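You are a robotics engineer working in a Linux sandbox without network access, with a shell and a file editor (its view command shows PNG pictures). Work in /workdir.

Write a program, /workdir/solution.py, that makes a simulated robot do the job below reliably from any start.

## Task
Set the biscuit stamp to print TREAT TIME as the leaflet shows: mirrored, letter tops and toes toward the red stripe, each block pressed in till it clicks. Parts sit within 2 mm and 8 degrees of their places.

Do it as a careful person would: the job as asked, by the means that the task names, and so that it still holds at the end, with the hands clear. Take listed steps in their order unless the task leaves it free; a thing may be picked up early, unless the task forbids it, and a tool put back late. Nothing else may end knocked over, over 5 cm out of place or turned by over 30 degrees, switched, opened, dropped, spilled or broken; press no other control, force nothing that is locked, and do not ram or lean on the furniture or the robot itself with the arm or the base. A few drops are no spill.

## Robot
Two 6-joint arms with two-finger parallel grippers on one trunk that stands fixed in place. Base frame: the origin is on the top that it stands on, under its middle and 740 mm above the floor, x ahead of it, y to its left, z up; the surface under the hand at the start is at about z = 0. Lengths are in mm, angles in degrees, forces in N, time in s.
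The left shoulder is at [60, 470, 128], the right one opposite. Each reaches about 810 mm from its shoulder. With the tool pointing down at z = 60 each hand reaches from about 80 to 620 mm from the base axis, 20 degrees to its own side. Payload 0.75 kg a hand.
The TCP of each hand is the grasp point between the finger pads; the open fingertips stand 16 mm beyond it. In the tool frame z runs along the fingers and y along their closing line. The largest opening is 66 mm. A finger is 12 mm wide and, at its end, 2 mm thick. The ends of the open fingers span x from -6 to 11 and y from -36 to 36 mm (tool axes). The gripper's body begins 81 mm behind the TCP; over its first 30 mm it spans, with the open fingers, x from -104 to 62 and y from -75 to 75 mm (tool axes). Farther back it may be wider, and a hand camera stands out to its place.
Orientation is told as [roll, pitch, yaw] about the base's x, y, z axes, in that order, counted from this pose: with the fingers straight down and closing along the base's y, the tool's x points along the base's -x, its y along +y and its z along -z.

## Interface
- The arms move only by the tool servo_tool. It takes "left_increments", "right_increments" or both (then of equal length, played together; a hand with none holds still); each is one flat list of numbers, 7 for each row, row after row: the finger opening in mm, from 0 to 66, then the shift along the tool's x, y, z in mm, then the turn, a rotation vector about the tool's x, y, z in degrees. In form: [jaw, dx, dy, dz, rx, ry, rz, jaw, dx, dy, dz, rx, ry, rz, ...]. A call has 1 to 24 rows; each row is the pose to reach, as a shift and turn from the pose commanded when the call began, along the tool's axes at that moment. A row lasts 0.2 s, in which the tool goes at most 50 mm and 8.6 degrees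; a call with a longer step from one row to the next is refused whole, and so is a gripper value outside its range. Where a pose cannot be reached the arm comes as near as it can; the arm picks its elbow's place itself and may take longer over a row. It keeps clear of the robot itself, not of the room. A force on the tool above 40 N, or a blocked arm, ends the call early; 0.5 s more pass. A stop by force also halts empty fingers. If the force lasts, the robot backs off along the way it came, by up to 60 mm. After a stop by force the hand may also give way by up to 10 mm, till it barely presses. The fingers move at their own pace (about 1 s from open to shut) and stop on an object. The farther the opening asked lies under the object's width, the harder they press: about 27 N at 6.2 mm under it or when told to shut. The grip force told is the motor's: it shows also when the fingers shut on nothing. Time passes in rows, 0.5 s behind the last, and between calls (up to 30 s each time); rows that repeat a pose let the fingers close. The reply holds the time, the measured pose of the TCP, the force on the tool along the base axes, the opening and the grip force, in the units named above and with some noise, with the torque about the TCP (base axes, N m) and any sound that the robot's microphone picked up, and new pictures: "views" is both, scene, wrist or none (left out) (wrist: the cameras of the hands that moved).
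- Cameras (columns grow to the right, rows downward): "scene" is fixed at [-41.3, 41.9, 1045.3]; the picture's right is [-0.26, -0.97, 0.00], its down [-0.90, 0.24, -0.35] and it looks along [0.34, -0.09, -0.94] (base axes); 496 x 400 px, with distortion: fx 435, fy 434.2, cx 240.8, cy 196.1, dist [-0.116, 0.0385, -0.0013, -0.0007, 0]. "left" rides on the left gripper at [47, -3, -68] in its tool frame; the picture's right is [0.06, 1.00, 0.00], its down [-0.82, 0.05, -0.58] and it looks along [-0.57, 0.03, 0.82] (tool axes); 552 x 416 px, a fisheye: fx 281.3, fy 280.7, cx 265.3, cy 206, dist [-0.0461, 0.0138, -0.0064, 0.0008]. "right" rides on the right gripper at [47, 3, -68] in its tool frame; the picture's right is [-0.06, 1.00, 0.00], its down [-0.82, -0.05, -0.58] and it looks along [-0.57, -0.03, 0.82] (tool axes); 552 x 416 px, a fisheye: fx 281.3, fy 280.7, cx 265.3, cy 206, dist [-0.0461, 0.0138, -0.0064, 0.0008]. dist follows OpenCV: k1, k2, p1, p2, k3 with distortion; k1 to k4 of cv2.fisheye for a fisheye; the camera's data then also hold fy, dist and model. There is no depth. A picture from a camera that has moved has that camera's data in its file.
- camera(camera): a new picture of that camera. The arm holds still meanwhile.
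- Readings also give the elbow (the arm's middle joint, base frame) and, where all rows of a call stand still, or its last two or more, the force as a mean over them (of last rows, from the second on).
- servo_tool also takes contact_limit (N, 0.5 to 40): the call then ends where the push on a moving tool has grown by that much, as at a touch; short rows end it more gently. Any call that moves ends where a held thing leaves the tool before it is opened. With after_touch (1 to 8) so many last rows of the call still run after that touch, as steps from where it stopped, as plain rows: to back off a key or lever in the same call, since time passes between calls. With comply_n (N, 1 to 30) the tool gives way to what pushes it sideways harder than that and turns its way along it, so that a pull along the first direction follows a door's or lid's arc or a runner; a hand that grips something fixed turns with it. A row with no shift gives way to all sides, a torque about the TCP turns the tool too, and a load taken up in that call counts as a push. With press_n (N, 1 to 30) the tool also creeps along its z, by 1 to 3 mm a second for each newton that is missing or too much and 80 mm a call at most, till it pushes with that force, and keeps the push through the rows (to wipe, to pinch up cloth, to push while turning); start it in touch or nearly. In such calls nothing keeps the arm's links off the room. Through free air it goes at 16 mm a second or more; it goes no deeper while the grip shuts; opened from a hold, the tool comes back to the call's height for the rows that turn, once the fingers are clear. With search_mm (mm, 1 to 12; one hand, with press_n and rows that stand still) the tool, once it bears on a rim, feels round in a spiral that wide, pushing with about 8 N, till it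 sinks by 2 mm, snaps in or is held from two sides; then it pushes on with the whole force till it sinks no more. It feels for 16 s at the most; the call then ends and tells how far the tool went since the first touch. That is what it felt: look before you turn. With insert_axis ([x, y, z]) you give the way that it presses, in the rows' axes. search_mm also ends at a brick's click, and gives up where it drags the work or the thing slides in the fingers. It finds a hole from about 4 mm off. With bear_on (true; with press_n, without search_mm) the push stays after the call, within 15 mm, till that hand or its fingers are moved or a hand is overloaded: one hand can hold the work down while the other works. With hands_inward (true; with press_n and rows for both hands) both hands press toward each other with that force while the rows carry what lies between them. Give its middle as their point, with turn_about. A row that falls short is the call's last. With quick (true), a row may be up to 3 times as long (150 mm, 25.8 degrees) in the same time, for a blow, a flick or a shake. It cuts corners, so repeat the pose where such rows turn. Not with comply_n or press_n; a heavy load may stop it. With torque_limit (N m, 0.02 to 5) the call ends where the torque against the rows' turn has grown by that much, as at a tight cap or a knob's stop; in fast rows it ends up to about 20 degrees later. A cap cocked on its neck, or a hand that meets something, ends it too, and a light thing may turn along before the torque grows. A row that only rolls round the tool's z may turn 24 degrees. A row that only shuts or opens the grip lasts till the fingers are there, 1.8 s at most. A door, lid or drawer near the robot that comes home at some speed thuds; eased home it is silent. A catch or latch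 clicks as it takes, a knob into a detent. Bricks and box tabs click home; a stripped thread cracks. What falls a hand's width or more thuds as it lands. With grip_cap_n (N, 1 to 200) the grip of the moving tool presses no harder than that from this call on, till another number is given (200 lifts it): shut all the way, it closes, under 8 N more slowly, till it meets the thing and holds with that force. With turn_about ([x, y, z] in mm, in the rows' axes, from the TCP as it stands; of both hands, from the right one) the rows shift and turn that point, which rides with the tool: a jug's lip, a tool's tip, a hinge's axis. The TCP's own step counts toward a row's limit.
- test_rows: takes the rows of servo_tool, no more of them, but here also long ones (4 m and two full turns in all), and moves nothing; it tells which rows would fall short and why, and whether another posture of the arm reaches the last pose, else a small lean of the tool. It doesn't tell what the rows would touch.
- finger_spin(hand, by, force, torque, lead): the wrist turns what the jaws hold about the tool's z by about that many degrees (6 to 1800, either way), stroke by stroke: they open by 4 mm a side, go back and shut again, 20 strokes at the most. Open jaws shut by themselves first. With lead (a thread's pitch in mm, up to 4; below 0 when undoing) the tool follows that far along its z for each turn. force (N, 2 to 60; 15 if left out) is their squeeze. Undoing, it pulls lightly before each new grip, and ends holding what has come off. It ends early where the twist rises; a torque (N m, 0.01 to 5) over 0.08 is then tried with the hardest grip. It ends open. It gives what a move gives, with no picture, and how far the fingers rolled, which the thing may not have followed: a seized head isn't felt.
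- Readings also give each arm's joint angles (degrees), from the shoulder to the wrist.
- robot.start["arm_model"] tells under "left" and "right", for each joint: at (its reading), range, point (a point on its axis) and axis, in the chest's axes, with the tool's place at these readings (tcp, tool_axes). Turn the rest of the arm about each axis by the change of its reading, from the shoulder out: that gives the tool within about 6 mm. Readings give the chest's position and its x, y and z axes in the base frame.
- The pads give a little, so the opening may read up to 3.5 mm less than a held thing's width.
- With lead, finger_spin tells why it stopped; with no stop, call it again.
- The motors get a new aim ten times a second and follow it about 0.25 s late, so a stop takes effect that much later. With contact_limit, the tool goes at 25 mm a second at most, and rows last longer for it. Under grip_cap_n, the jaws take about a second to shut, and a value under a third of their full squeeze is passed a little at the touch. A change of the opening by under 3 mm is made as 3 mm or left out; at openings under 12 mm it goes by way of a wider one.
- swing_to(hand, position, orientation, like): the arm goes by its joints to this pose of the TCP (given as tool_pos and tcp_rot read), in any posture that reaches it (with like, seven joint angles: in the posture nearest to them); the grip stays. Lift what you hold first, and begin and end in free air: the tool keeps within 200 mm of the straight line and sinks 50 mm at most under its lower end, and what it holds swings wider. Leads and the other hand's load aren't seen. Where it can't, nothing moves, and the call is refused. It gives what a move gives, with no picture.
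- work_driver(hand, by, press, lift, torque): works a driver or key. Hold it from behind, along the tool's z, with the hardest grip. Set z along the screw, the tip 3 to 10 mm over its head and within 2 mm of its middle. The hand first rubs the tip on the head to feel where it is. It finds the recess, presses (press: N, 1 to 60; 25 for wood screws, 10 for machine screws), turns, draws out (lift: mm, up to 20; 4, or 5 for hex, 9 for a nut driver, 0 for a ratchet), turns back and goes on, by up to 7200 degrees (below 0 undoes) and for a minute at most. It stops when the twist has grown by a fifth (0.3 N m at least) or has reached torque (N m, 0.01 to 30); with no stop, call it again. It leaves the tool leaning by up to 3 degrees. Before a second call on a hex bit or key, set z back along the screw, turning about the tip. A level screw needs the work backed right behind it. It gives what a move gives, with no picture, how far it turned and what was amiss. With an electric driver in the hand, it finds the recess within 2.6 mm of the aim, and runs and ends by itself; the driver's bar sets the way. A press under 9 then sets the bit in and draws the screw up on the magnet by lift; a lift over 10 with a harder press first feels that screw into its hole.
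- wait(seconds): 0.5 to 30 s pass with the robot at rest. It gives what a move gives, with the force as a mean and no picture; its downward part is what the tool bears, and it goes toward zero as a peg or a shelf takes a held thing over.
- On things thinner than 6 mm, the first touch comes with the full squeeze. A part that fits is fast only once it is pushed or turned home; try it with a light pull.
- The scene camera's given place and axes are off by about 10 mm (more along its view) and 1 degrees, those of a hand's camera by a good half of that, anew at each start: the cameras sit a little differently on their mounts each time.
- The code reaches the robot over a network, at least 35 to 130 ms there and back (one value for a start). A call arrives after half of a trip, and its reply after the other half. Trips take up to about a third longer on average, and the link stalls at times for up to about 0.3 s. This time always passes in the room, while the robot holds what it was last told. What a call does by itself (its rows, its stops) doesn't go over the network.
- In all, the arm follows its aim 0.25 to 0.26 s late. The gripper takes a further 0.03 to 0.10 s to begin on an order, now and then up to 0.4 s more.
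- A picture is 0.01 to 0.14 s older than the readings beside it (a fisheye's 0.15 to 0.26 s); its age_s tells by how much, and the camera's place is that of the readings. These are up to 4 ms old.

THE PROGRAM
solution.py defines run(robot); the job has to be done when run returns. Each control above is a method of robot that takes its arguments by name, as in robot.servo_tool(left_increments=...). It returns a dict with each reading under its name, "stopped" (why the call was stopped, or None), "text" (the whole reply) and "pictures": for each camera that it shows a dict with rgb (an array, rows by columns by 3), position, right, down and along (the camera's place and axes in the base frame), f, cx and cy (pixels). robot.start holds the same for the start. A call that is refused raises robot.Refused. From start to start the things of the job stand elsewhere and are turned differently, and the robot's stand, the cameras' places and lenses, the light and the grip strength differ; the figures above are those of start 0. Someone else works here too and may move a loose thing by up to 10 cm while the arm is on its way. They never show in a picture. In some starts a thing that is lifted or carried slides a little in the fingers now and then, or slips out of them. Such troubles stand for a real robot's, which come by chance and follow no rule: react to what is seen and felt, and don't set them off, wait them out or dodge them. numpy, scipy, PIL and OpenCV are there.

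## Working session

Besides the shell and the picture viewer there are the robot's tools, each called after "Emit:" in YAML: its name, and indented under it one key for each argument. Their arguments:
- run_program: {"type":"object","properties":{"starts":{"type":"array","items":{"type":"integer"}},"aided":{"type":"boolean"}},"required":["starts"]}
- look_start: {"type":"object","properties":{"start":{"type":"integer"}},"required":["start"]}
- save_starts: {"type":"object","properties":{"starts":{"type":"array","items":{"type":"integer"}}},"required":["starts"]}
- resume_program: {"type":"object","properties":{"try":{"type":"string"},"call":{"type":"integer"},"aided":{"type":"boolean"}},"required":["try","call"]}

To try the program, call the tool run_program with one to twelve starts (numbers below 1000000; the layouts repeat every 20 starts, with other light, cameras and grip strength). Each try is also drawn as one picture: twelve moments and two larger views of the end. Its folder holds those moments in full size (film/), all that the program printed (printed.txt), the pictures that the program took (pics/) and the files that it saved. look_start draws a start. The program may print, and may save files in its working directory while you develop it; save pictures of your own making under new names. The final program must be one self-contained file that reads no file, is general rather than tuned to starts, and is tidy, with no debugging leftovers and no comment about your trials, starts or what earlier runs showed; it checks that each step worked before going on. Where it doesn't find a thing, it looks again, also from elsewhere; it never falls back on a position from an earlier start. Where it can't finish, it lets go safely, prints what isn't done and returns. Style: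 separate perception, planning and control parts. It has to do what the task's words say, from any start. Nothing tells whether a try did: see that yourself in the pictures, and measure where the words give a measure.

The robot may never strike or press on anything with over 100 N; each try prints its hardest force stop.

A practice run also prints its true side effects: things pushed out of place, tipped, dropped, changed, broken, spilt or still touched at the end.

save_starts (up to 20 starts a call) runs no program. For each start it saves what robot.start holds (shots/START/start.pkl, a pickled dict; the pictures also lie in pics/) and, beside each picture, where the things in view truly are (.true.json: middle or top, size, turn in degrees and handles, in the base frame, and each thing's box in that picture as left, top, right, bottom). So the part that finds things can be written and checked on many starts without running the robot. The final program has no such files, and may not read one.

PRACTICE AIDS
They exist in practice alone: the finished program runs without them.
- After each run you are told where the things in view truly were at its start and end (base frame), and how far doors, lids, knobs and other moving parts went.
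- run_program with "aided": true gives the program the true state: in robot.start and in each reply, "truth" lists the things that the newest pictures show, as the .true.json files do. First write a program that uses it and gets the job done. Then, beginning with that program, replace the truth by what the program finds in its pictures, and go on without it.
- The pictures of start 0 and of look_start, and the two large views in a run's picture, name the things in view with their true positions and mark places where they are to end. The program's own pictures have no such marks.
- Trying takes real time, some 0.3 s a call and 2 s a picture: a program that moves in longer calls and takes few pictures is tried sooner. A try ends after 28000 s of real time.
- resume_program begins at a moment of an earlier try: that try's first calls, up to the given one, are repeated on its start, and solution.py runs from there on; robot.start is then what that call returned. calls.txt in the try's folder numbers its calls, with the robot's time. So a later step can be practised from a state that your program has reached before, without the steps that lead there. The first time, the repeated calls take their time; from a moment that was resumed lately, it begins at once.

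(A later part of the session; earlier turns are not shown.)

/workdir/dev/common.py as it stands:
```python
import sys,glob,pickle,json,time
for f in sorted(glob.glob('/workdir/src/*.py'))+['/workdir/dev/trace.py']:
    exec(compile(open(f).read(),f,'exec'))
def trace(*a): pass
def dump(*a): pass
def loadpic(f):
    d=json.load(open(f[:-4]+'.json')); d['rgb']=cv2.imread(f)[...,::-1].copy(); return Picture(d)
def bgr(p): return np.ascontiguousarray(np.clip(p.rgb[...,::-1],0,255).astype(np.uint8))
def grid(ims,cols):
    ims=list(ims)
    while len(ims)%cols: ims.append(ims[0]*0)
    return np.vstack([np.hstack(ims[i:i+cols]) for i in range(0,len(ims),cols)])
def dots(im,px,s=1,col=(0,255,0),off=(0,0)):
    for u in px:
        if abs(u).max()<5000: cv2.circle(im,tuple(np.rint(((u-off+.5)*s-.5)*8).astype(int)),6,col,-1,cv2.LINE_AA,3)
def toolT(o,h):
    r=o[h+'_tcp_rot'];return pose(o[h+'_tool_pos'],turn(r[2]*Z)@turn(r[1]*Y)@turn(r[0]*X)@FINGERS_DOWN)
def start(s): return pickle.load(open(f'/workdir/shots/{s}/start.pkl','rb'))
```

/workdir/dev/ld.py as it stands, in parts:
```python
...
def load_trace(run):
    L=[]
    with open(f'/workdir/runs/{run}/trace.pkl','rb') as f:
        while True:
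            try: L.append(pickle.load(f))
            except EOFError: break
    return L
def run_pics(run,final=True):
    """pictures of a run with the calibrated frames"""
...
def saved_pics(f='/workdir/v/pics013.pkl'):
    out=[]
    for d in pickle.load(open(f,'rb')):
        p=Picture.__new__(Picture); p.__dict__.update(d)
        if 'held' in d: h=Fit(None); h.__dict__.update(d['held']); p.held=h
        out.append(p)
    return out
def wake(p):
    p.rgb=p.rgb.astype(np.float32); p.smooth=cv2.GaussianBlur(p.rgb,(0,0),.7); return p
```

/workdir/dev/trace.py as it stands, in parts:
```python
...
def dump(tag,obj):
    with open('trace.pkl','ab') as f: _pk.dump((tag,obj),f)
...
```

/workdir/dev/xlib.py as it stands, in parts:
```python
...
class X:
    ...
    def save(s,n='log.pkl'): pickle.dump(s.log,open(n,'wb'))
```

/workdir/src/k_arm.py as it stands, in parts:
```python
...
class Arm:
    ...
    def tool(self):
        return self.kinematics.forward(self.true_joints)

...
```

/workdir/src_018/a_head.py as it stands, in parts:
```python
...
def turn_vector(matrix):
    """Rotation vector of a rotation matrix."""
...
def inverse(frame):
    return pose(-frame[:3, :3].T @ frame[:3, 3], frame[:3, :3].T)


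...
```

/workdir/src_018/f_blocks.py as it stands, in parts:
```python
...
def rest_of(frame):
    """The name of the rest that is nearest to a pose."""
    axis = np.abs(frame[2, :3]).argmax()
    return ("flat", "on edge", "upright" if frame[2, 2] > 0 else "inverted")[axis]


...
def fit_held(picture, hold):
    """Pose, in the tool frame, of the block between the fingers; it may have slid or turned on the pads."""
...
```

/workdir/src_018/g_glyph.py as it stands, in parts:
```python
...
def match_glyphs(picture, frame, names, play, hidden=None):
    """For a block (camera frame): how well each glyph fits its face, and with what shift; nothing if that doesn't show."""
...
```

View /workdir/v/a.png

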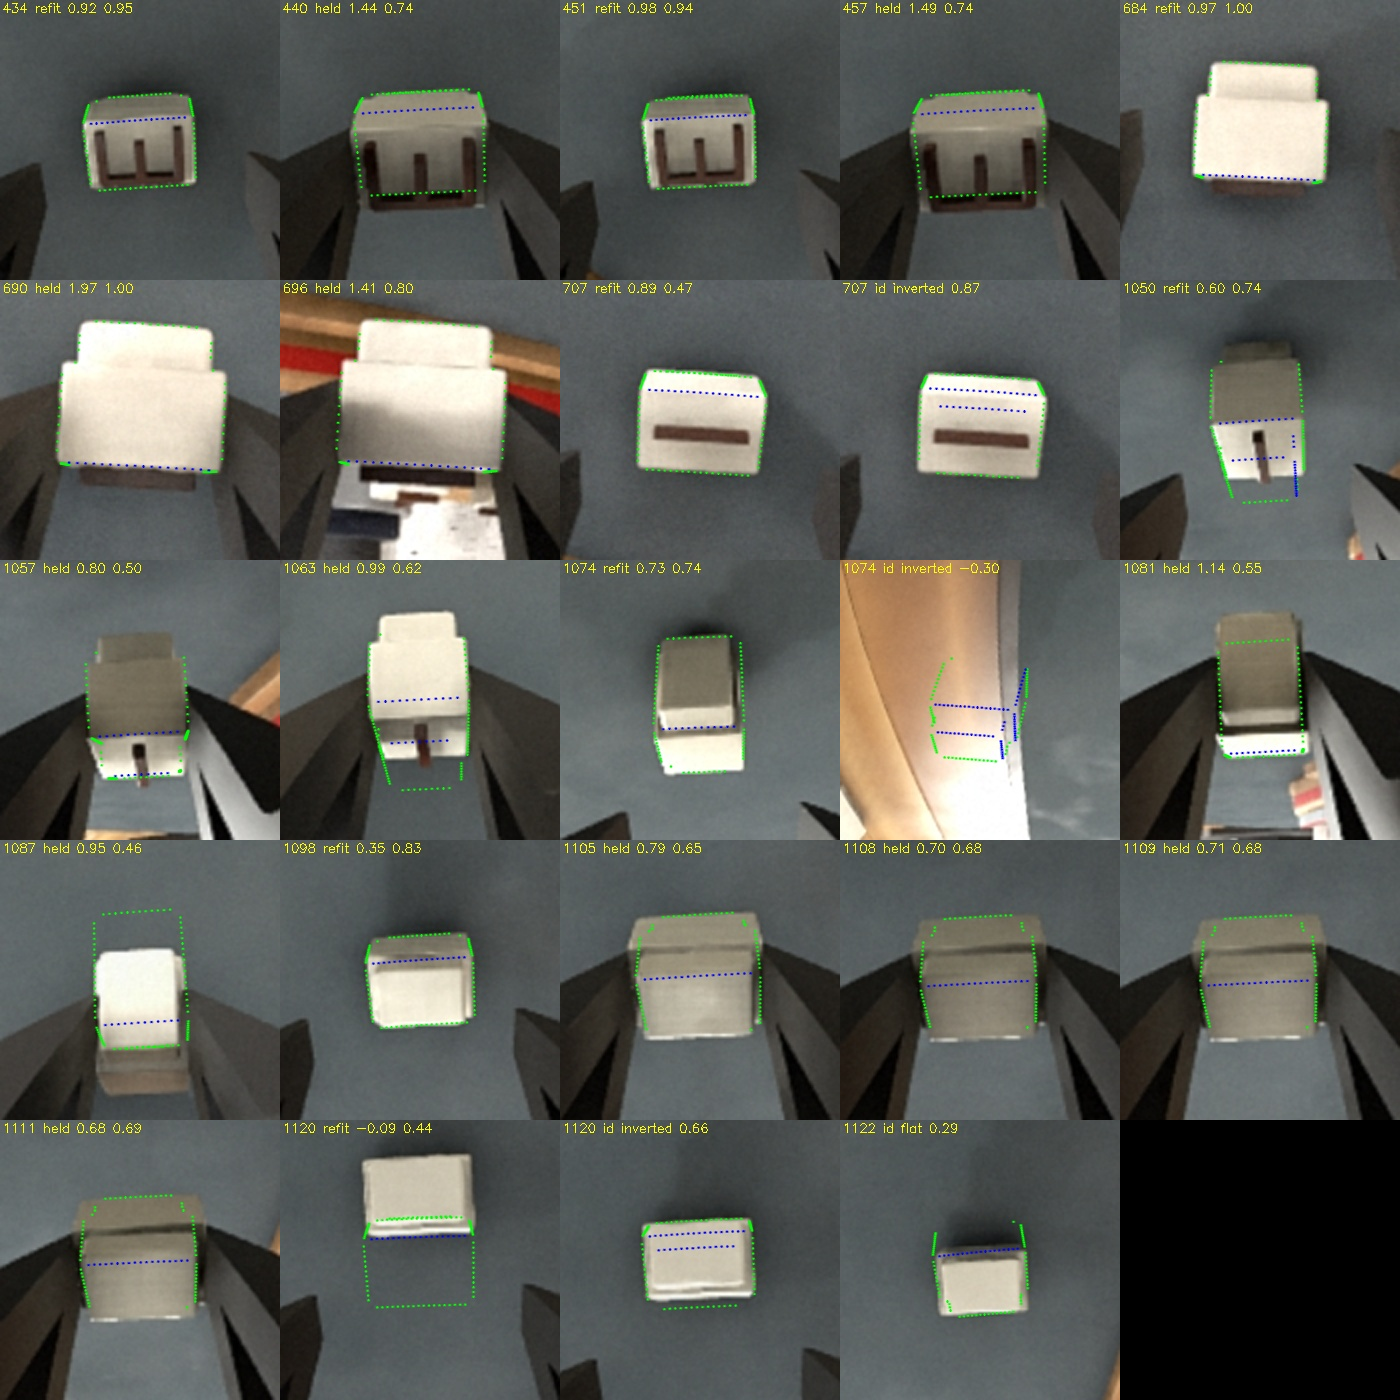

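```bash
cd /workdir && python dev/calls.py 019_start16 835 843 | cut -c1-200; python dev/calls.py 019_start16 518 527 | cut -c1-200; cat src/e_fingers.py; cat src/i_paths.py
```

```text
835.0 l 3 aim [342.  -13.9  68.9] is [340.2 -13.6  64.9] trail [-0.2 -0.3 -0.2  0.   0.  -0.1] F [  7.5 -13.7  -0.1] op 22.7 {}  
835.9 l 1 aim [340.1 -14.3  69.3] is [340.3 -13.4  65. ] trail [ 0.  -0.4  0.   0.1 -0.1  0. ] F [  6.8 -12.8  -1.8] op 22.7 {'views': 'wrist'}  
837.8 l 4 aim [344.3 -10.4  38.3] is [347.4 -11.6  48.3] trail [ 0.1  0.7  0.5  0.2 -0.2  0. ] F [-4.5  8.5  0.1] op 22.7 {}  
839.3 l 4 aim [341.  -12.2  28.3] is [344.8 -14.9  41.4] trail [ 0.1  0.8  1.1  0.2 -0.5 -0. ] F [ 0.8 -0.3  3.3] op 22.7 {}  
840.8 l 4 aim [345.5 -16.   77.5] is [345.8 -16.9  69.4] trail [-0.  -1.5  1.2  0.  -0.6 -0. ] F [ 0.5 -2.  -4. ] op 22.7 {}  
842.0 l 3 aim [345.8 -16.9  69.4] is [346.7 -17.9  72.7] trail [-0.   0.   0.6  0.1 -0.2 -0. ] F [-3.4  7.2 -1.6] op 22.7 {}  
842.9 l 1 aim [345.8 -16.9  69.4] is [346.8 -18.   72.9] trail [ 0.   0.   0.6  0.1 -0.2 -0. ] F [-3.9  5.9 -2.3] op 22.7 {'views': 'wrist'}  
518.4 r 20 aim [ 333.3 -159.8   58.2] is [ 335.5 -157.7   65.6] trail [-0.   0.6  0.6  0.  -0.4 -0.1] F [0.9 0.1 2.8] op 22.7 {}  
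519.3 r 1 aim [ 334.4 -159.4   59.6] is [ 335.3 -157.7   65.5] trail [-0.1  0.6  0.3  0.1 -0.2 -0.1] F [ 1.6 -0.1  1.5] op 22.7 {'views': 'wrist'}  
521.0 r 4 aim [ 331.4 -158.5   40.2] is [ 334.2 -155.3   52.5] trail [ 0.1  1.3  0.5 -0.6 -0.5 -0.4] F [-2.8 -2.4 11.3] op 22.7 {}  
522.7 r 5 aim [ 332.9 -160.7   29.8] is [ 343.5 -153.6   49.9] trail [ 0.4  2.   0.9 -1.8  0.3 -0.1] F [ 5.4  5.4 17.9] op 22.7 {}  
524.2 r 4 aim [ 344.9 -152.8   83.9] is [ 340.8 -156.9   72.2] trail [-0.1 -0.7 -1.2  0.5  0.7  0.5] F [ 0.5 -0.1 -3.9] op 22.7 {}  
525.5 r 3 aim [ 340.8 -156.9   72.2] is [ 341.1 -156.8   72.4] trail [ 0.   0.1 -0.  -0.   0.1 -0. ] F [ 2.7  1.1 -0.3] op 22.7 {}  
526.3 r 1 aim [ 340.8 -156.9   72.2] is [ 341.1 -156.8   72.4] trail [ 0.   0.1 -0.  -0.   0.1 -0. ] F [ 2.8  0.9 -0.8] op 22.7 {'views': 'wrist'}  
# ---- the fingers ------------------------------------------------------------

# Edges of the finger on the +y side when the jaws are shut (tool frame): its end, its outer ridge,
# its inner edge and two sides of its cut-out, each with the number of points to look at.
FINGER_LINES = (((8.7, 0.0, 16.0), (-1.6, 0.0, 16.1), 8),
                ((8.7, 0.8, 16.0), (16.2, 17.25, -22.0), 25),
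                ((-1.6, 0.0, 16.1), (-22.0, 5.55, -42.0), 25),
                ((2.6, 1.2, -4.5), (-18.85, 8.0, -55.9), 20),
                ((3.45, 1.2, -4.85), (9.45, 6.9, -43.2), 20))
FINGER_END = np.array([3.5, 0.0, 16.0])


def finger_outline(opening):
    points = np.vstack([np.add(a, np.linspace(0.1, 0.9, count)[:, None] * np.subtract(b, a))
                        for a, b, count in FINGER_LINES]) + opening / 2 * Y
    return np.vstack([points, points * [1, -1, 1]])


def find_mounts(pictures, opening, told):
    """Likely poses of the hand camera in the tool frame, from where the fingers show in its pictures; the best first."""
    ridges = 0
    for picture in pictures:
        slopes = [cv2.Sobel(picture.smooth, cv2.CV_32F, *order) for order in ((1, 0), (0, 1))]
        ridges = ridges + np.minimum(sum((slope * slope).sum(-1) for slope in slopes), 120.0 ** 2) ** 0.25
    lens, outline = pictures[0], finger_outline(opening)

    def rate(shifts, blur):
        image = cv2.GaussianBlur(ridges, (0, 0), blur) - cv2.GaussianBlur(ridges, (0, 0), 4 * blur + 2)
        return np.concatenate([lens.sample(lens.project(carry(inverse(told), outline - part[:, None])), image).mean(1)
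                               for part in np.array_split(shifts, 8)])

    across = np.arange(-14, 14.1, 1.0)
    shifts = np.array(list(itertools.product(across, across, np.arange(-32, 32.1, 2.0)))) @ told[:3, :3].T
    scores, mounts = rate(shifts, 2.0), []
    enough = 0.8 * scores.max()
    while scores.max() >= enough and len(mounts) < 3:
        best = shifts[scores.argmax()]
        scores[np.linalg.norm(shifts - best, axis=1) < 9] = -np.inf
        for blur, cell in ((1.0, 0.4), (0.6, 0.15)):
            near = best + cell * np.array(list(itertools.product(range(-4, 5), repeat=3)))
            best = near[rate(near, blur).argmax()]
        mounts.append(shifted(told, best))
    return mounts


def cover_fingers(picture, mount, opening):
    """Mark the parts of a hand camera's picture that the fingers hide."""
    (apex, corner, _), (ridge, knee, _), (_, inner, _) = (map(np.array, line) for line in FINGER_LINES[:3])
    knee, inner = ridge + 1.25 * (knee - ridge), corner + 1.3 * (inner - corner)
    path = [inner, corner, apex, ridge, knee, (24, 34, -36), (24, 70, -36), (-30, 70, -60)]
    path = np.vstack([np.linspace(a, b, 8) for a, b in zip(path, path[1:] + path[:1])]) + opening / 2 * Y
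    for side in (1, -1):
        outline = np.rint(picture.project(carry(inverse(mount), path * [1, side, 1]))).astype(np.int32)
        cv2.fillPoly(picture.hidden, [outline], 1)
        cv2.polylines(picture.hidden, [outline], True, 1, 5)


# =============================================================================
# Planning
# =============================================================================

# Sections through a finger (z, x from, x to, y from, y to; y counted from its pad) and boxes of the hand's body.
FINGER_SECTIONS = ((16, -1.6, 8.7, 0, 2), (6, -5.5, 11, 0, 6), (-7, -11, 14, 1, 12), (-21, -19, 19, 2, 20),
                   (-34, -27, 26, 3, 29), (-50, -25, 23, 4, 30), (-68, -25, 23, 4, 30))
HAND_BOXES = (((-38, -75, -100), (28, 75, -76)), ((30, -12, -92), (62, 12, -76)), ((40, -10, -76), (54, 10, -66)),
              ((-104, -26, -135), (-55, 26, -81)), ((-42, -42, -228), (42, 42, -128)))
BODY_MARGIN, FOREARM_RADIUS = 6.0, 40.0


def lattice(low, high, spacing):
    """Points on the surface of a box."""
    axes = [np.linspace(a, b, int(np.ceil((b - a) / spacing)) + 1) for a, b in zip(low, high)]
    points = np.array(list(itertools.product(*axes)))
    return points[(np.isclose(points, low) | np.isclose(points, high)).any(1)]


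FINGER_POINTS = np.vstack([lattice((x0, y0, z), (x1, y1, z), 15) for z, x0, x1, y0, y1 in FINGER_SECTIONS])
BODY_POINTS = np.vstack([lattice(low, high, 22 if high[2] > -90 else 45) for low, high in HAND_BOXES])


class World:
    """What is known of the room: the bar, the board, the loose blocks and the pockets that are filled."""

    def __init__(self, shoulders):
        self.bar = self.board = None
        self.blocks, self.filled = [], set()
        # The robot's own stand, as (x, y, radius, top).
        self.posts = np.array([(0, 0, 26, 1200), (0, 0, 54, 75)] + [
            (x + ahead, y, radius, top) for x, y, _ in shoulders
            for ahead, radius, top in ((0, 112, 80), (0, 62, 170), (-140, 80, 80))], np.float32)

    def boxes(self, blocks):
        """Obstacles as (frame, low corner, high corner)."""
        boxes = [(pose(), (-2000, -2000, -200), (2000, 2000, 0))]
        if self.board is not None:
            boxes += [(self.board, *box) for box in (BOARD, CRADLE, BEHIND_BOARD)]
            boxes += [(self.board @ LEAFLET_FACE, (-600, 0, 0), (600, 200, 310)), (self.bar, *BAR)]
            boxes += [(self.bar @ seat(index), *BLOCK) for index in self.filled]
        return boxes + [(block.frame, *BLOCK) if block.sure else (pose(block.position), (-20, -20, -12), (20, 20, 18))
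                        for block in blocks]

    def distances(self, points, blocks):
        """From each point to the nearest obstacle, with these loose blocks; below 0 inside one."""
        frames, low, high = (np.array(part, np.float32) for part in zip(*self.boxes(blocks)))
        rotations = frames[:, :3, :3]
        middles = np.einsum("ki,kij->kj", frames[:, :3, 3], rotations) + (low + high) / 2
        flat = points.reshape(-1, 3).T.astype(np.float32)
        local = rotations.transpose(2, 0, 1).reshape(-1, 3) @ flat
        beyond = np.abs(local.reshape(3, len(frames), -1) - middles.T[..., None]) - (high - low).T[..., None] / 2
        gaps = np.sqrt((np.maximum(beyond, 0) ** 2).sum(0)) + np.minimum(beyond.max(0), 0)
        x, y, radius, top = self.posts.T[..., None]
        posts = np.maximum(np.hypot(flat[0] - x, flat[1] - y) - radius, flat[2] - top)
        return np.minimum(gaps.min(0), posts.min(0)).reshape(points.shape[:-1])

    def clearance(self, kinematics, joints, opening, ignore=None, load=None):
        """How far the hand, its load (a pose in the tool frame) and the forearm stay from everything."""
        tools, pivots, _ = kinematics.chain(np.atleast_2d(joints))
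        finger = FINGER_POINTS + opening / 2 * Y
        near = np.vstack([finger, finger * [1, -1, 1]] + ([] if load is None else [carry(load, lattice(*BLOCK, 13))]))
        shares = np.linspace(0, 1, 9)[:, None]
        forearm = pivots[:, 2:3] * shares + pivots[:, 4:5] * (1 - shares)
        points = np.concatenate([carry(tools, np.vstack([near, BODY_POINTS])), forearm], 1)
        margins = np.r_[[0] * len(near), [BODY_MARGIN] * len(BODY_POINTS), [FOREARM_RADIUS] * len(shares)]
        return (self.distances(points, [block for block in self.blocks if block is not ignore]) - margins).min(1)

    def free_spots(self, ignore=None):
        """Places on the board where a block can be set down, and how far each is from other things."""
        spots = np.array(list(itertools.product(np.arange(-280, 281, 20), np.arange(-85, 186, 15), [BOARD[1][2]])))
        gaps = np.linalg.norm(np.maximum(np.abs(spots[:, :2]) - CRADLE[1][:2], 0), axis=1) + 20
        spots = carry(self.board, spots)
        for x, y, radius, _ in self.posts:
            gaps = np.minimum(gaps, np.hypot(spots[:, 0] - x, spots[:, 1] - y) - radius - 50)
        for block in self.blocks:
            if block is not ignore:
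                gaps = np.minimum(gaps, np.linalg.norm((spots - block.position)[:, :2], axis=1))
        return spots[gaps > 48], gaps[gaps > 48]

    def inside_board(self, position):
        """How far a place lies within the board's edges."""
        local = carry(inverse(self.board), position)
        return min(*(local - BOARD[0])[:2], *(BOARD[1] - local)[:2])

    def in_work_area(self, position):
        return position[0] > 20 and self.inside_board(position) > -150

    def levels(self, position):
        """Heights that a block at this place may rest on, the likeliest first."""
        inside = self.inside_board(position)
        return [BOARD_TOP] if inside > 25 else [0.0] if inside < -25 else [BOARD_TOP, 0.0][::1 if inside > 0 else -1]


def sweep(kinematics, postures, step, swing=7.0):
    """Joint angles from posture to posture, at most `step` mm and `swing` degrees of the tool apart."""
    path = [postures[0]]
    for goal in postures[1:]:
        tools = kinematics.forward(np.linspace(path[-1], goal, 9))
        pace = max(max(distance(a, b) / step, angle_between(a, b) / swing) for a, b in zip(tools, tools[1:]))
        if pace > 1e-3:
            path += list(np.linspace(path[-1], goal, int(np.ceil(8 * pace)) + 1)[1:])
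    return np.array(path if len(path) > 1 else 2 * path)


# Ways to leave a place: up, back toward the shoulder and away from the robot's stand.
DETOURS = ((25, 0, 0), (25, 20, 0), (55, 0, 0), (55, 45, 0), (55, 0, 60), (100, 0, 0), (50, 120, 0), (110, 110, 0), (110, 220, 0))


def route(world, kinematics, start, goal, opening, load=None):
    """The lowest way between two postures that keeps well clear of everything, else a slower, narrow one, or None."""
    def detours(joints):
        tool = kinematics.forward(joints)
        inward = unit((kinematics.shoulder - tool[:3, 3]) * [1, 1, 0])
        options = [(0, joints)]
        for up, back, ahead in DETOURS:
            posture = kinematics.posture(shifted(tool, up * Z + back * inward + ahead * X))
            posture[5] = joints[5] + wrap(posture[5] - joints[5])
            if kinematics.room(posture) > 0:
                options.append((up + 0.5 * (back + ahead), posture))
        return options

    ways = []
    for (_, first), (_, last) in sorted(itertools.product(detours(start), detours(goal)),
                                        key=lambda pair: pair[0][0] + pair[1][0]):
        path = sweep(kinematics, [start, first, last, goal], 20.0)
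        gaps = world.clearance(kinematics, path, opening, load=load)
        rows = np.arange(len(path))
        needed = np.minimum(18.0, np.minimum(gaps[0] + 2.0 * rows, gaps[-1] + 2.0 * rows[::-1]) - 2.0)
        if (gaps >= needed).all():
            return sweep(kinematics, [start, first, last, goal], 38.0)[1:]
        if gaps.min() >= min(8.0, gaps[0] - 1, gaps[-1] - 1):
            ways.append(((needed - gaps).max(), path))
    return min(ways, key=lambda way: way[0])[1][1:] if ways else None


LOOK_AT = np.array([10.0, 0.0, 72.0])     # a place in the tool frame that the hand camera sees well


def viewpoints(world, arms, position, farther=0.0):
    """(arm, posture) from which a hand camera sees a place from near, the best first."""
    options, others = [], [block for block in world.blocks if np.linalg.norm(block.position - position) > 25]
    for arm in arms:
        for lean, cost in ((-15, 0), (0, 15), (15, 40), (30, 70)):
            tools = np.array([tool_pose(position, yaw, lean) for yaw in range(-180, 180, 20)]) @ pose(-LOOK_AT - farther * Z)
            postures = arm.kinematics.posture(tools)
            room = arm.kinematics.room(postures)
            costs = cost + 0.25 * np.abs(postures - arm.true_joints).max(1) + 2 * np.maximum(0, 20 - room) \
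                + 0.3 * np.linalg.norm(position - arm.kinematics.shoulder)
            options += [(costs[i], arm, postures[i], tools[i]) for i in np.flatnonzero(room > 3)]
    for _, arm, posture, tool in sorted(options, key=lambda option: option[0]):
        sight = np.linspace(position, carry(tool, arm.calibration.seen_mount[:3, 3]), 12)[3:]
        if world.clearance(arm.kinematics, posture, OPEN)[0] > 12 and world.distances(sight, others).min() > 3:
            yield arm, posture
```

```bash
cd /workdir && cat > dev/t42.py <<'EOF'
# dataset of held looks and hover looks; force statistics
exec(open('/workdir/dev/ld.py').read())
out=[];F=[]
for run in sorted(os.path.basename(d) for d in glob.glob('/workdir/runs/01[789]_start*')):
    if run=='018_start6': continue
    try: P=run_pics(run); L=load_trace(run)
    except Exception as e: print(run,e); continue
    S=[d for k,d in L if k=='state']
    for k,d in L:
        if k=='call':
            r=d['reply']; F.append(r[d['hand']+'_tool_pos']+r[d['hand']+'_force']+[len(d['aims'])])
    for s,s2 in zip(S,S[1:]):
        ps=[p for p in P if s['t']<p.call['reply']['t']<=s2['t']]
        if not ps: continue
        def pk(p):
            d={k:v for k,v in p.__dict__.items() if k not in('smooth','call')}; d['rgb']=d['rgb'].astype(np.uint8); d['t']=p.call['reply']['t']; d['run']=run; return d
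        if s['held']:
            out.append(dict(pk(ps[0]),kind='held',hold=s['grasp'][1],glyph=s['held']['glyph'],first=True))
        elif s['blocks'] and all(b['sure'] for b in s['blocks']) and len(ps)==1 and not s['rest']['unpressed']:
            p=ps[0]; b=min(s['blocks'],key=lambda b:np.linalg.norm(b['frame'][:3,3]-p.tool[:3,3]))
            out.append(dict(pk(p),kind='hover',block=b['frame'],glyph=b['glyph'],board=s['world']['board']))
pickle.dump(out,open('/workdir/v/looks.pkl','wb')); print(len(out),sum(d['kind']=='held' for d in out))
F=np.array(F); np.save('/workdir/v/F.npy',F)
free=F[F[:,2]>85]; print(len(free),np.percentile(free[:,5],[0,.1,1,10,50,90,99,99.9,100]).round(1))
low=F[(F[:,2]>30)&(F[:,2]<58)]; print(len(low),np.percentile(low[:,5],[0,.1,1,10,50,90,99,99.9,100]).round(1))
EOF
time python dev/t42.py
```

```text
1243 628
3861 [-6.4 -5.9 -4.9 -4.  -0.2  2.9  3.8 12.3 29.5]
3499 [-6.  -5.6 -5.  -2.3  1.5  3.3  7.4 13.7 17.9]
real	0m43.036s
user	0m35.336s
sys	0m4.780s
```

```bash
cd /workdir && cp -r src src_019 && cat > dev/t43.py <<'EOF'
exec(open('/workdir/dev/ld.py').read())
D=saved_pics('/workdir/v/looks.pkl'); R=[]
for i,p in enumerate(D):
    if p.kind!='held' or not p.glyph: continue
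    wake(p); cam=inverse(p.frame)@p.tool
    m0=match_glyphs(p,cam@p.hold,[p.glyph],8,p.beyond_lens)
    if not m0: continue
    f=fit_held(p,p.hold); m=match_glyphs(p,cam@f.frame,[p.glyph],8,p.beyond_lens)
    if not m: print('no face',i,p.run,p.t); continue
    R.append([i,m0[0][0],*m0[0][2][:2],m[0][0],*m[0][2][:2],f.support,f.rating,*(f.frame[:3,3]-p.hold[:3,3]),turn_vector(f.frame[:3,:3]@p.hold[:3,:3].T)[1],rest_of(p.tool@p.hold)=='upright'])
    p.smooth=None; p.rgb=p.rgb.astype(np.uint8)
R=np.array(R); np.save('v/R43.npy',R)
for up in (1,0):
    r=R[R[:,-1]==up]; print('upright' if up else 'other',len(r))
    for k,n in enumerate('score0 sx0 sy0 score sx sy support rating dx dy dz tilt'.split(),1): print(n,np.percentile(r[:,k],[0,2,10,50,90,98,100]).round(2))
for r in R:
    if r[4]<.88 or np.hypot(r[5],r[6])>.8 or abs(r[12])>4: p=D[int(r[0])]; print(int(r[0]),p.run,round(p.t),p.glyph,r[1:])
EOF
time python dev/t43.py
```

```text
upright 270
score0 [0.62 0.92 0.94 0.97 0.99 1.   1.  ]
sx0 [-3.59 -1.09 -0.59 -0.03  0.59  1.05  1.41]
sy0 [-1.16 -1.16 -0.66 -0.09  0.34  0.59  0.84]
score [0.63 0.9  0.94 0.98 0.99 0.99 1.  ]
sx [-1.34 -0.66 -0.34  0.16  1.16  3.84  4.28]
sy [-0.84 -0.38 -0.22 -0.09  0.09  0.22  0.59]
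support [0.61 0.64 0.71 0.85 0.97 1.   1.  ]
rating [1.2  1.29 1.41 1.68 1.9  1.96 1.98]
dx [-1.15 -0.88 -0.59 -0.21  0.28  0.85  2.32]
dy [-0.95 -0.8  -0.59  0.02  0.31  0.55  0.83]
dz [-3.21 -0.73  0.01  0.57  1.75  5.23  7.19]
tilt [-13.59  -9.31  -1.9    0.19   1.03   1.45   3.33]
other 180
score0 [0.8  0.87 0.91 0.96 0.98 0.99 0.99]
sx0 [-1.16 -0.91 -0.59 -0.16  0.41  0.81  1.09]
sy0 [-1.66 -1.45 -0.85 -0.03  0.34  0.46  1.03]
score [0.82 0.88 0.91 0.96 0.98 0.99 0.99]
sx [-4.84 -1.98 -1.09 -0.16  0.16  0.62  7.16]
sy [-2.16 -1.37 -0.22 -0.03  0.16  0.34  0.47]
support [0.24 0.47 0.61 0.73 0.91 0.96 0.98]
rating [0.12 0.77 1.08 1.41 1.77 1.89 1.93]
dx [-3.74 -2.34 -1.28 -0.38  0.16  0.42  4.56]
dy [-1.06 -0.84 -0.66 -0.01  0.3   0.5   0.92]
dz [-2.8  -0.68 -0.18  0.45  1.42  2.21  4.41]
tilt [-5.29 -3.79 -1.54 -0.15  1.6   3.24  5.6 ]
1 017_start0 153 E [ 0.93  0.78  0.16  0.95 -2.09  0.09  0.48  0.81 -2.96 -0.13  1.51  3.44  0.  ]
7 017_start0 244 E [ 0.98 -0.16  0.09  0.97  1.22 -0.16  0.63  1.39  0.49  0.14  1.42 -1.64  1.  ]
11 017_start0 299 M [ 0.97  0.16  0.16  0.98  1.34 -0.09  0.69  1.48 -0.27  0.13  2.22 -1.56  1.  ]
50 017_start0 811 paw [ 0.98  0.66 -0.16  0.98  0.84 -0.16  0.71  1.2  -0.15 -0.05  0.22  0.36  1.  ]
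58 017_start1 232 E [ 0.89 -0.34  0.22  0.91 -4.84  0.09  0.53  1.08 -3.05  0.18 -2.8   0.01  0.  ]
71 017_start1 390 M [ 0.96 -0.59  0.16  0.96 -1.66 -0.09  0.73  1.34 -1.74  0.2   2.14  2.8   0.  ]
131 017_start2 173 E [ 0.89 -0.59 -0.28  0.9  -0.97 -0.03  0.64  1.13 -1.   -0.46  1.1   0.28  0.  ]
133 017_start2 194 E [ 0.97 -0.16 -0.34  0.89  3.41 -0.84  0.71  1.36 -0.32 -0.18  5.34 -7.08  1.  ]
200 017_start4 236 R [ 0.97  0.47 -0.34  0.98  1.41 -0.09  0.72  1.53 -0.64 -0.29  2.31 -2.62  1.  ]
212 017_start4 407 E [ 0.99 -0.09 -0.16  0.99  1.09 -0.09  0.78  1.57  0.34 -0.15  1.05 -2.16  1.  ]
228 017_start4 638 E [ 0.89 -1.16  0.09  0.9  -1.59  0.09  0.62  1.2  -0.99 -0.    1.37  0.96  0.  ]
259 017_start4 1210 M [ 0.96  0.16  0.09  0.98 -1.34  0.09  0.79  1.6   0.17 -0.1   2.09 -2.21  1.  ]
260 018_start10 157 I [ 0.98 -0.16  0.16  0.98 -1.09  0.09  0.63  1.32 -1.14  0.13  1.35  2.17  0.  ]
268 018_start10 274 E [ 0.87 -0.91  0.28  0.87 -0.84  0.34  0.67  1.27 -0.04  0.    0.29  0.2   0.  ]
299 018_start10 675 M [ 0.92 -0.28  0.41  0.93 -1.03  0.34  0.72  1.39 -1.12  0.06  1.19  1.14  0.  ]
301 018_start10 706 M [ 0.96 -0.16 -0.28  0.95 -0.84 -0.09  0.77  1.59 -0.01  0.16  1.06 -0.54  1.  ]
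322 018_start11 146 M [ 0.92 -0.41 -0.34  0.92 -1.22  0.16  0.68  1.37 -0.92 -0.51  0.76  1.86  0.  ]
326 018_start11 212 R [ 0.89 -0.41 -0.41  0.91 -1.28  0.16  0.62  1.1  -1.47 -0.62  1.99  2.06  0.  ]
328 018_start11 232 R [ 0.96  0.41 -0.66  0.93  3.66 -0.41  0.73  1.45 -0.81 -0.43  5.56 -7.75  1.  ]
344 018_start11 459 E [ 0.91 -0.59 -0.41  0.93 -1.16  0.03  0.62  1.18 -1.39 -0.52  2.17  1.59  0.  ]
366 018_start11 762 paw [ 0.95 -0.47 -0.41  0.96 -1.28  0.09  0.68  1.33 -1.01 -0.57  1.14  1.8   0.  ]
390 018_start3 203 R [ 0.89  0.16  0.28  0.88 -4.47 -0.16  0.39  0.76 -3.74  0.36 -1.51  2.48  0.  ]
392 018_start3 224 R [  0.95   0.34   0.16   0.93   4.16  -0.34   0.81   1.59   1.21   0.16   1.92 -11.5    1.  ]
394 018_start3 243 R [  0.94   0.66   0.09   0.86   4.28  -0.28   0.77   1.56   1.22   0.14   1.55 -11.97   1.  ]
396 018_start3 260 R [  0.94   0.59   0.16   0.89   4.16  -0.41   0.76   1.56   1.15   0.23   1.91 -11.28   1.  ]
450 018_start3 998 T [ 0.87 -0.16 -1.34  0.86  0.09 -2.16  0.86  1.7   0.64  0.25 -0.78  5.6   0.  ]
451 018_start3 1002 T [ 0.8   0.16 -1.59  0.82  0.16 -1.34  0.86  1.46 -0.08  0.04  0.37 -0.74  0.  ]
452 018_start3 1006 T [ 0.9   0.09 -1.66  0.9   0.09 -1.66  0.59  0.99  0.27 -0.09 -0.61 -0.38  0.  ]
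453 018_start3 1010 T [ 0.91  0.09 -1.59  0.91  0.09 -1.41  0.89  1.48 -0.11  0.01  0.11 -1.23  0.  ]
454 018_start3 1014 T [ 0.9   0.09 -1.59  0.9   0.09 -1.47  0.8   1.39 -0.08 -0.01  0.12 -0.57  0.  ]
468 018_start5 293 E [ 0.99  1.09 -0.59  0.99  1.09  0.09  0.76  1.46 -0.62 -0.58  0.92 -1.07  1.  ]
470 018_start5 330 E [ 0.87 -0.66 -0.66  0.89 -3.09 -0.22  0.56  1.14 -2.89 -0.42  2.68  5.03  0.  ]
472 018_start5 351 E [ 0.97 -0.03 -0.59  0.96  1.41  0.16  0.67  1.44  0.15 -0.63  1.77 -2.88  1.  ]
529 018_start7 228 M [ 0.94 -0.28 -0.34  0.95 -1.09 -0.16  0.73  1.58 -0.9  -0.2   0.67  1.32  0.  ]
531 018_start7 250 M [ 0.97  0.09 -0.16  0.98  1.22 -0.03  0.8   1.59 -0.07 -0.21  2.04 -1.51  1.  ]
548 018_start7 507 R [ 0.95 -0.34 -0.41  0.96  1.09 -0.16  0.67  1.43  0.29 -0.18  1.66 -0.71  1.  ]
551 018_start7 561 E [ 0.91 -0.34 -0.34  0.92 -1.09  0.03  0.54  1.17 -0.91 -0.37  0.52  0.38  0.  ]
553 018_start7 582 E [ 0.98 -0.03 -0.34  0.98  0.84  0.03  0.71  1.47  0.01 -0.28  1.15 -1.34  1.  ]
592 018_start8 236 E [ 0.98 -0.97 -0.09  0.9   3.22  0.59  0.76  1.45  0.14 -0.18  6.07 -7.5   1.  ]
594 018_start8 254 E [ 0.98 -0.41 -0.09  0.99  1.41  0.03  0.64  1.4   0.54 -0.04  1.6  -3.9   1.  ]
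596 018_start8 288 paw [ 0.97 -0.09 -0.09  0.97 -1.34  0.09  0.65  1.24 -1.46 -0.19  1.45  2.07  0.  ]
600 018_start8 342 M [ 0.95 -0.22 -0.09  0.96 -1.34 -0.09  0.77  1.58 -1.13 -0.06  0.92  1.84  0.  ]
614 018_start8 543 E [ 0.98  0.41  0.09  0.98  1.09 -0.09  0.63  1.35 -0.5   0.07  1.7  -1.04  1.  ]
650 018_start9 328 T [ 0.98 -0.28 -1.09  0.98  0.66 -0.16  0.64  0.79  0.02 -0.82  0.24 -4.89  0.  ]
690 018_start9 798 A [ 0.93 -0.22 -0.97  0.94  0.78 -0.59  0.89  1.58 -0.36 -0.47  1.68 -1.33  1.  ]
693 018_start9 835 T [ 0.96 -0.53  0.34  0.96 -0.09 -0.84  0.71  1.52  0.24 -0.51  1.02 -1.7   1.  ]
699 018_start9 910 R [ 0.96  0.09 -0.66  0.9   3.97 -0.41  0.72  1.48  0.06 -0.33  4.44 -8.67  1.  ]
706 018_start9 974 R [ 0.94 -0.09 -0.66  0.94  0.97 -0.22  0.73  1.39 -0.29 -0.42  1.74 -1.07  1.  ]
712 019_start0 177 E [ 0.98  0.03  0.09  0.97  1.09  0.03  0.69  1.45  0.11 -0.03  1.53 -1.35  1.  ]
714 019_start0 216 E [ 0.95 -0.66 -0.09  0.95 -1.41 -0.22  0.72  1.26 -0.51  0.12  0.23  1.89  0.  ]
718 019_start0 277 T [ 0.94 -0.59  0.22  0.88  7.16  0.09  0.24  0.12  4.56  0.09  4.41 -4.93  0.  ]
732 019_start0 479 M [ 0.97  0.28  0.09  0.98  1.16 -0.09  0.67  1.45 -0.3   0.1   1.83 -1.48  1.  ]
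739 019_start0 568 R [ 0.62  0.34 -0.53  0.63  0.09 -0.09  0.86  1.7  -0.45  0.4   0.87 -0.35  1.  ]
745 019_start0 653 T [ 0.95  0.09  0.09  0.97 -1.41  0.09  0.67  1.3  -1.67  0.    1.31  2.25  0.  ]
779 019_start12 238 E [ 0.98 -0.16 -0.16  0.94  3.91 -0.28  0.79  1.49  0.56 -0.13  4.29 -9.11  1.  ]
781 019_start12 255 E [ 0.99  0.66 -0.16  0.96  3.84 -0.16  0.78  1.48  0.23 -0.18  3.46 -9.59  1.  ]
783 019_start12 272 E [ 0.98 -0.28 -0.09  0.93  3.84 -0.28  0.83  1.54  0.23 -0.12  4.89 -8.82  1.  ]
785 019_start12 289 E [ 0.98  0.97 -0.09  0.98  1.16 -0.16  0.73  1.43 -0.71 -0.06  1.18 -1.42  1.  ]
862 019_start13 430 R [ 0.96  0.34  0.16  0.97  0.84 -0.16  0.98  1.93 -0.12  0.25  0.65 -0.57  1.  ]
863 019_start13 490 R [ 0.92  0.66 -0.16  0.99  0.66 -0.16  0.77  1.41 -0.42 -0.03 -1.24 -7.39  1.  ]
864 019_start13 570 R [  0.82   0.59  -0.41   0.99   0.41  -0.34   0.81   1.5   -0.29  -0.08  -3.21 -13.59   1.  ]
865 019_start13 595 R [ 0.96 -3.59 -0.34  0.97 -1.03 -0.34  0.87  1.73  2.32  0.04  0.68 -0.89  1.  ]
927 019_start14 371 E [ 0.97  0.16  0.09  0.92  3.84  0.47  0.72  1.42 -0.25 -0.25  5.07 -8.94  1.  ]
990 019_start15 220 E [ 0.97 -0.59  0.09  0.97  1.22  0.28  0.63  1.38  0.1  -0.15  2.58 -1.9   1.  ]
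992 019_start15 254 E [ 0.95 -0.34 -0.09  0.96 -0.84 -0.16  0.6   1.23 -1.04  0.06  1.48  1.12  0.  ]
998 019_start15 327 R [ 0.96 -0.09 -0.28  0.97  1.47 -0.34  0.72  1.5   0.39  0.09  1.51 -2.18  1.  ]
1004 019_start15 409 M [ 0.93 -0.22  0.03  0.94 -1.34 -0.16  0.77  1.53 -1.49  0.15  1.42  1.71  0.  ]
1006 019_start15 429 M [ 0.97  0.16 -0.09  0.98  1.34 -0.09  0.66  1.42 -0.06  0.06  1.63 -2.17  1.  ]
1008 019_start15 462 paw [ 0.97 -0.16  0.03  0.98 -1.09 -0.09  0.71  1.49 -1.14  0.1   0.84  1.11  0.  ]
1024 019_start15 684 T [ 0.95 -0.09 -0.16  0.96 -1.03 -0.16  0.71  1.41 -1.18  0.1   1.12  1.34  0.  ]
1036 019_start15 848 A [ 0.92 -0.59 -0.34  0.92 -0.91 -0.16  0.67  1.38 -0.28 -0.05  0.01  0.13  0.  ]
1056 019_start16 435 bone [ 0.94 -0.59  0.09  0.95 -1.91  0.34  0.55  1.12 -1.35 -0.36  1.74  3.64  0.  ]
1058 019_start16 458 bone [ 0.97 -1.09 -0.09  0.98 -0.84  0.28  0.73  1.58 -0.54 -0.49  2.6   3.33  1.  ]
1065 019_start16 552 E [ 0.97 -0.09  0.16  0.97  0.91 -0.16  0.78  1.54 -0.37  0.06  2.41 -1.36  1.  ]
1080 019_start16 753 R [ 0.87 -0.09 -0.34  0.88 -1.09 -0.16  0.63  1.22 -1.95  0.18  2.21  0.91  0.  ]
1082 019_start16 783 R [ 0.94  0.41 -0.22  0.94  1.41 -0.34  0.74  1.47 -0.23  0.01  1.6  -2.32  1.  ]
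1099 019_start16 1044 T [ 0.87 -0.78  0.09  0.87 -0.09 -0.09  0.91  1.77  0.44  0.08  0.1  -0.98  0.  ]
1107 019_start6 246 T [ 0.96  0.09  0.34  0.96  0.41 -0.03  0.65  0.93 -0.69  0.36  0.81 -4.03  0.  ]
1122 019_start6 440 E [ 0.97 -0.59  0.34  0.9   3.66 -0.16  0.74  1.44 -0.77  0.18  7.19 -8.36  1.  ]
1124 019_start6 457 E [ 0.98 -0.22  0.41  0.92  3.59 -0.09  0.74  1.49 -0.69  0.15  6.45 -8.68  1.  ]
1126 019_start6 474 E [ 0.97  0.22  0.41  0.88  3.66 -0.28  0.71  1.45 -1.15  0.29  6.5  -8.47  1.  ]
1128 019_start6 491 E [ 0.98 -0.09  0.34  0.94  3.59  0.09  0.72  1.5   0.11  0.06  4.6  -9.43  1.  ]
1137 019_start6 608 M [ 0.94 -0.16  0.47  0.9   2.66  0.34  0.67  1.4   0.05  0.12  3.32 -6.72  1.  ]
1180 019_start6 1407 I [ 0.97  0.84 -0.41  0.98  1.41 -0.28  0.68  1.33 -1.34  0.05  2.21  1.46  0.  ]
1194 019_start9 290 M [ 0.95  0.09 -0.66  0.96  1.16 -0.09  0.73  1.41 -0.26 -0.59  1.74 -1.86  1.  ]
1196 019_start9 325 T [ 0.97 -0.09 -0.97  0.96  0.41 -0.09  0.54  0.63 -0.27 -0.77 -0.12 -5.29  0.  ]
1210 019_start9 515 E [ 0.97 -0.84 -0.84  0.96  0.84  0.16  0.72  1.41  0.22 -0.87  1.95 -1.98  1.  ]
real	1m8.586s
user	1m6.889s
sys	0m1.718s
```

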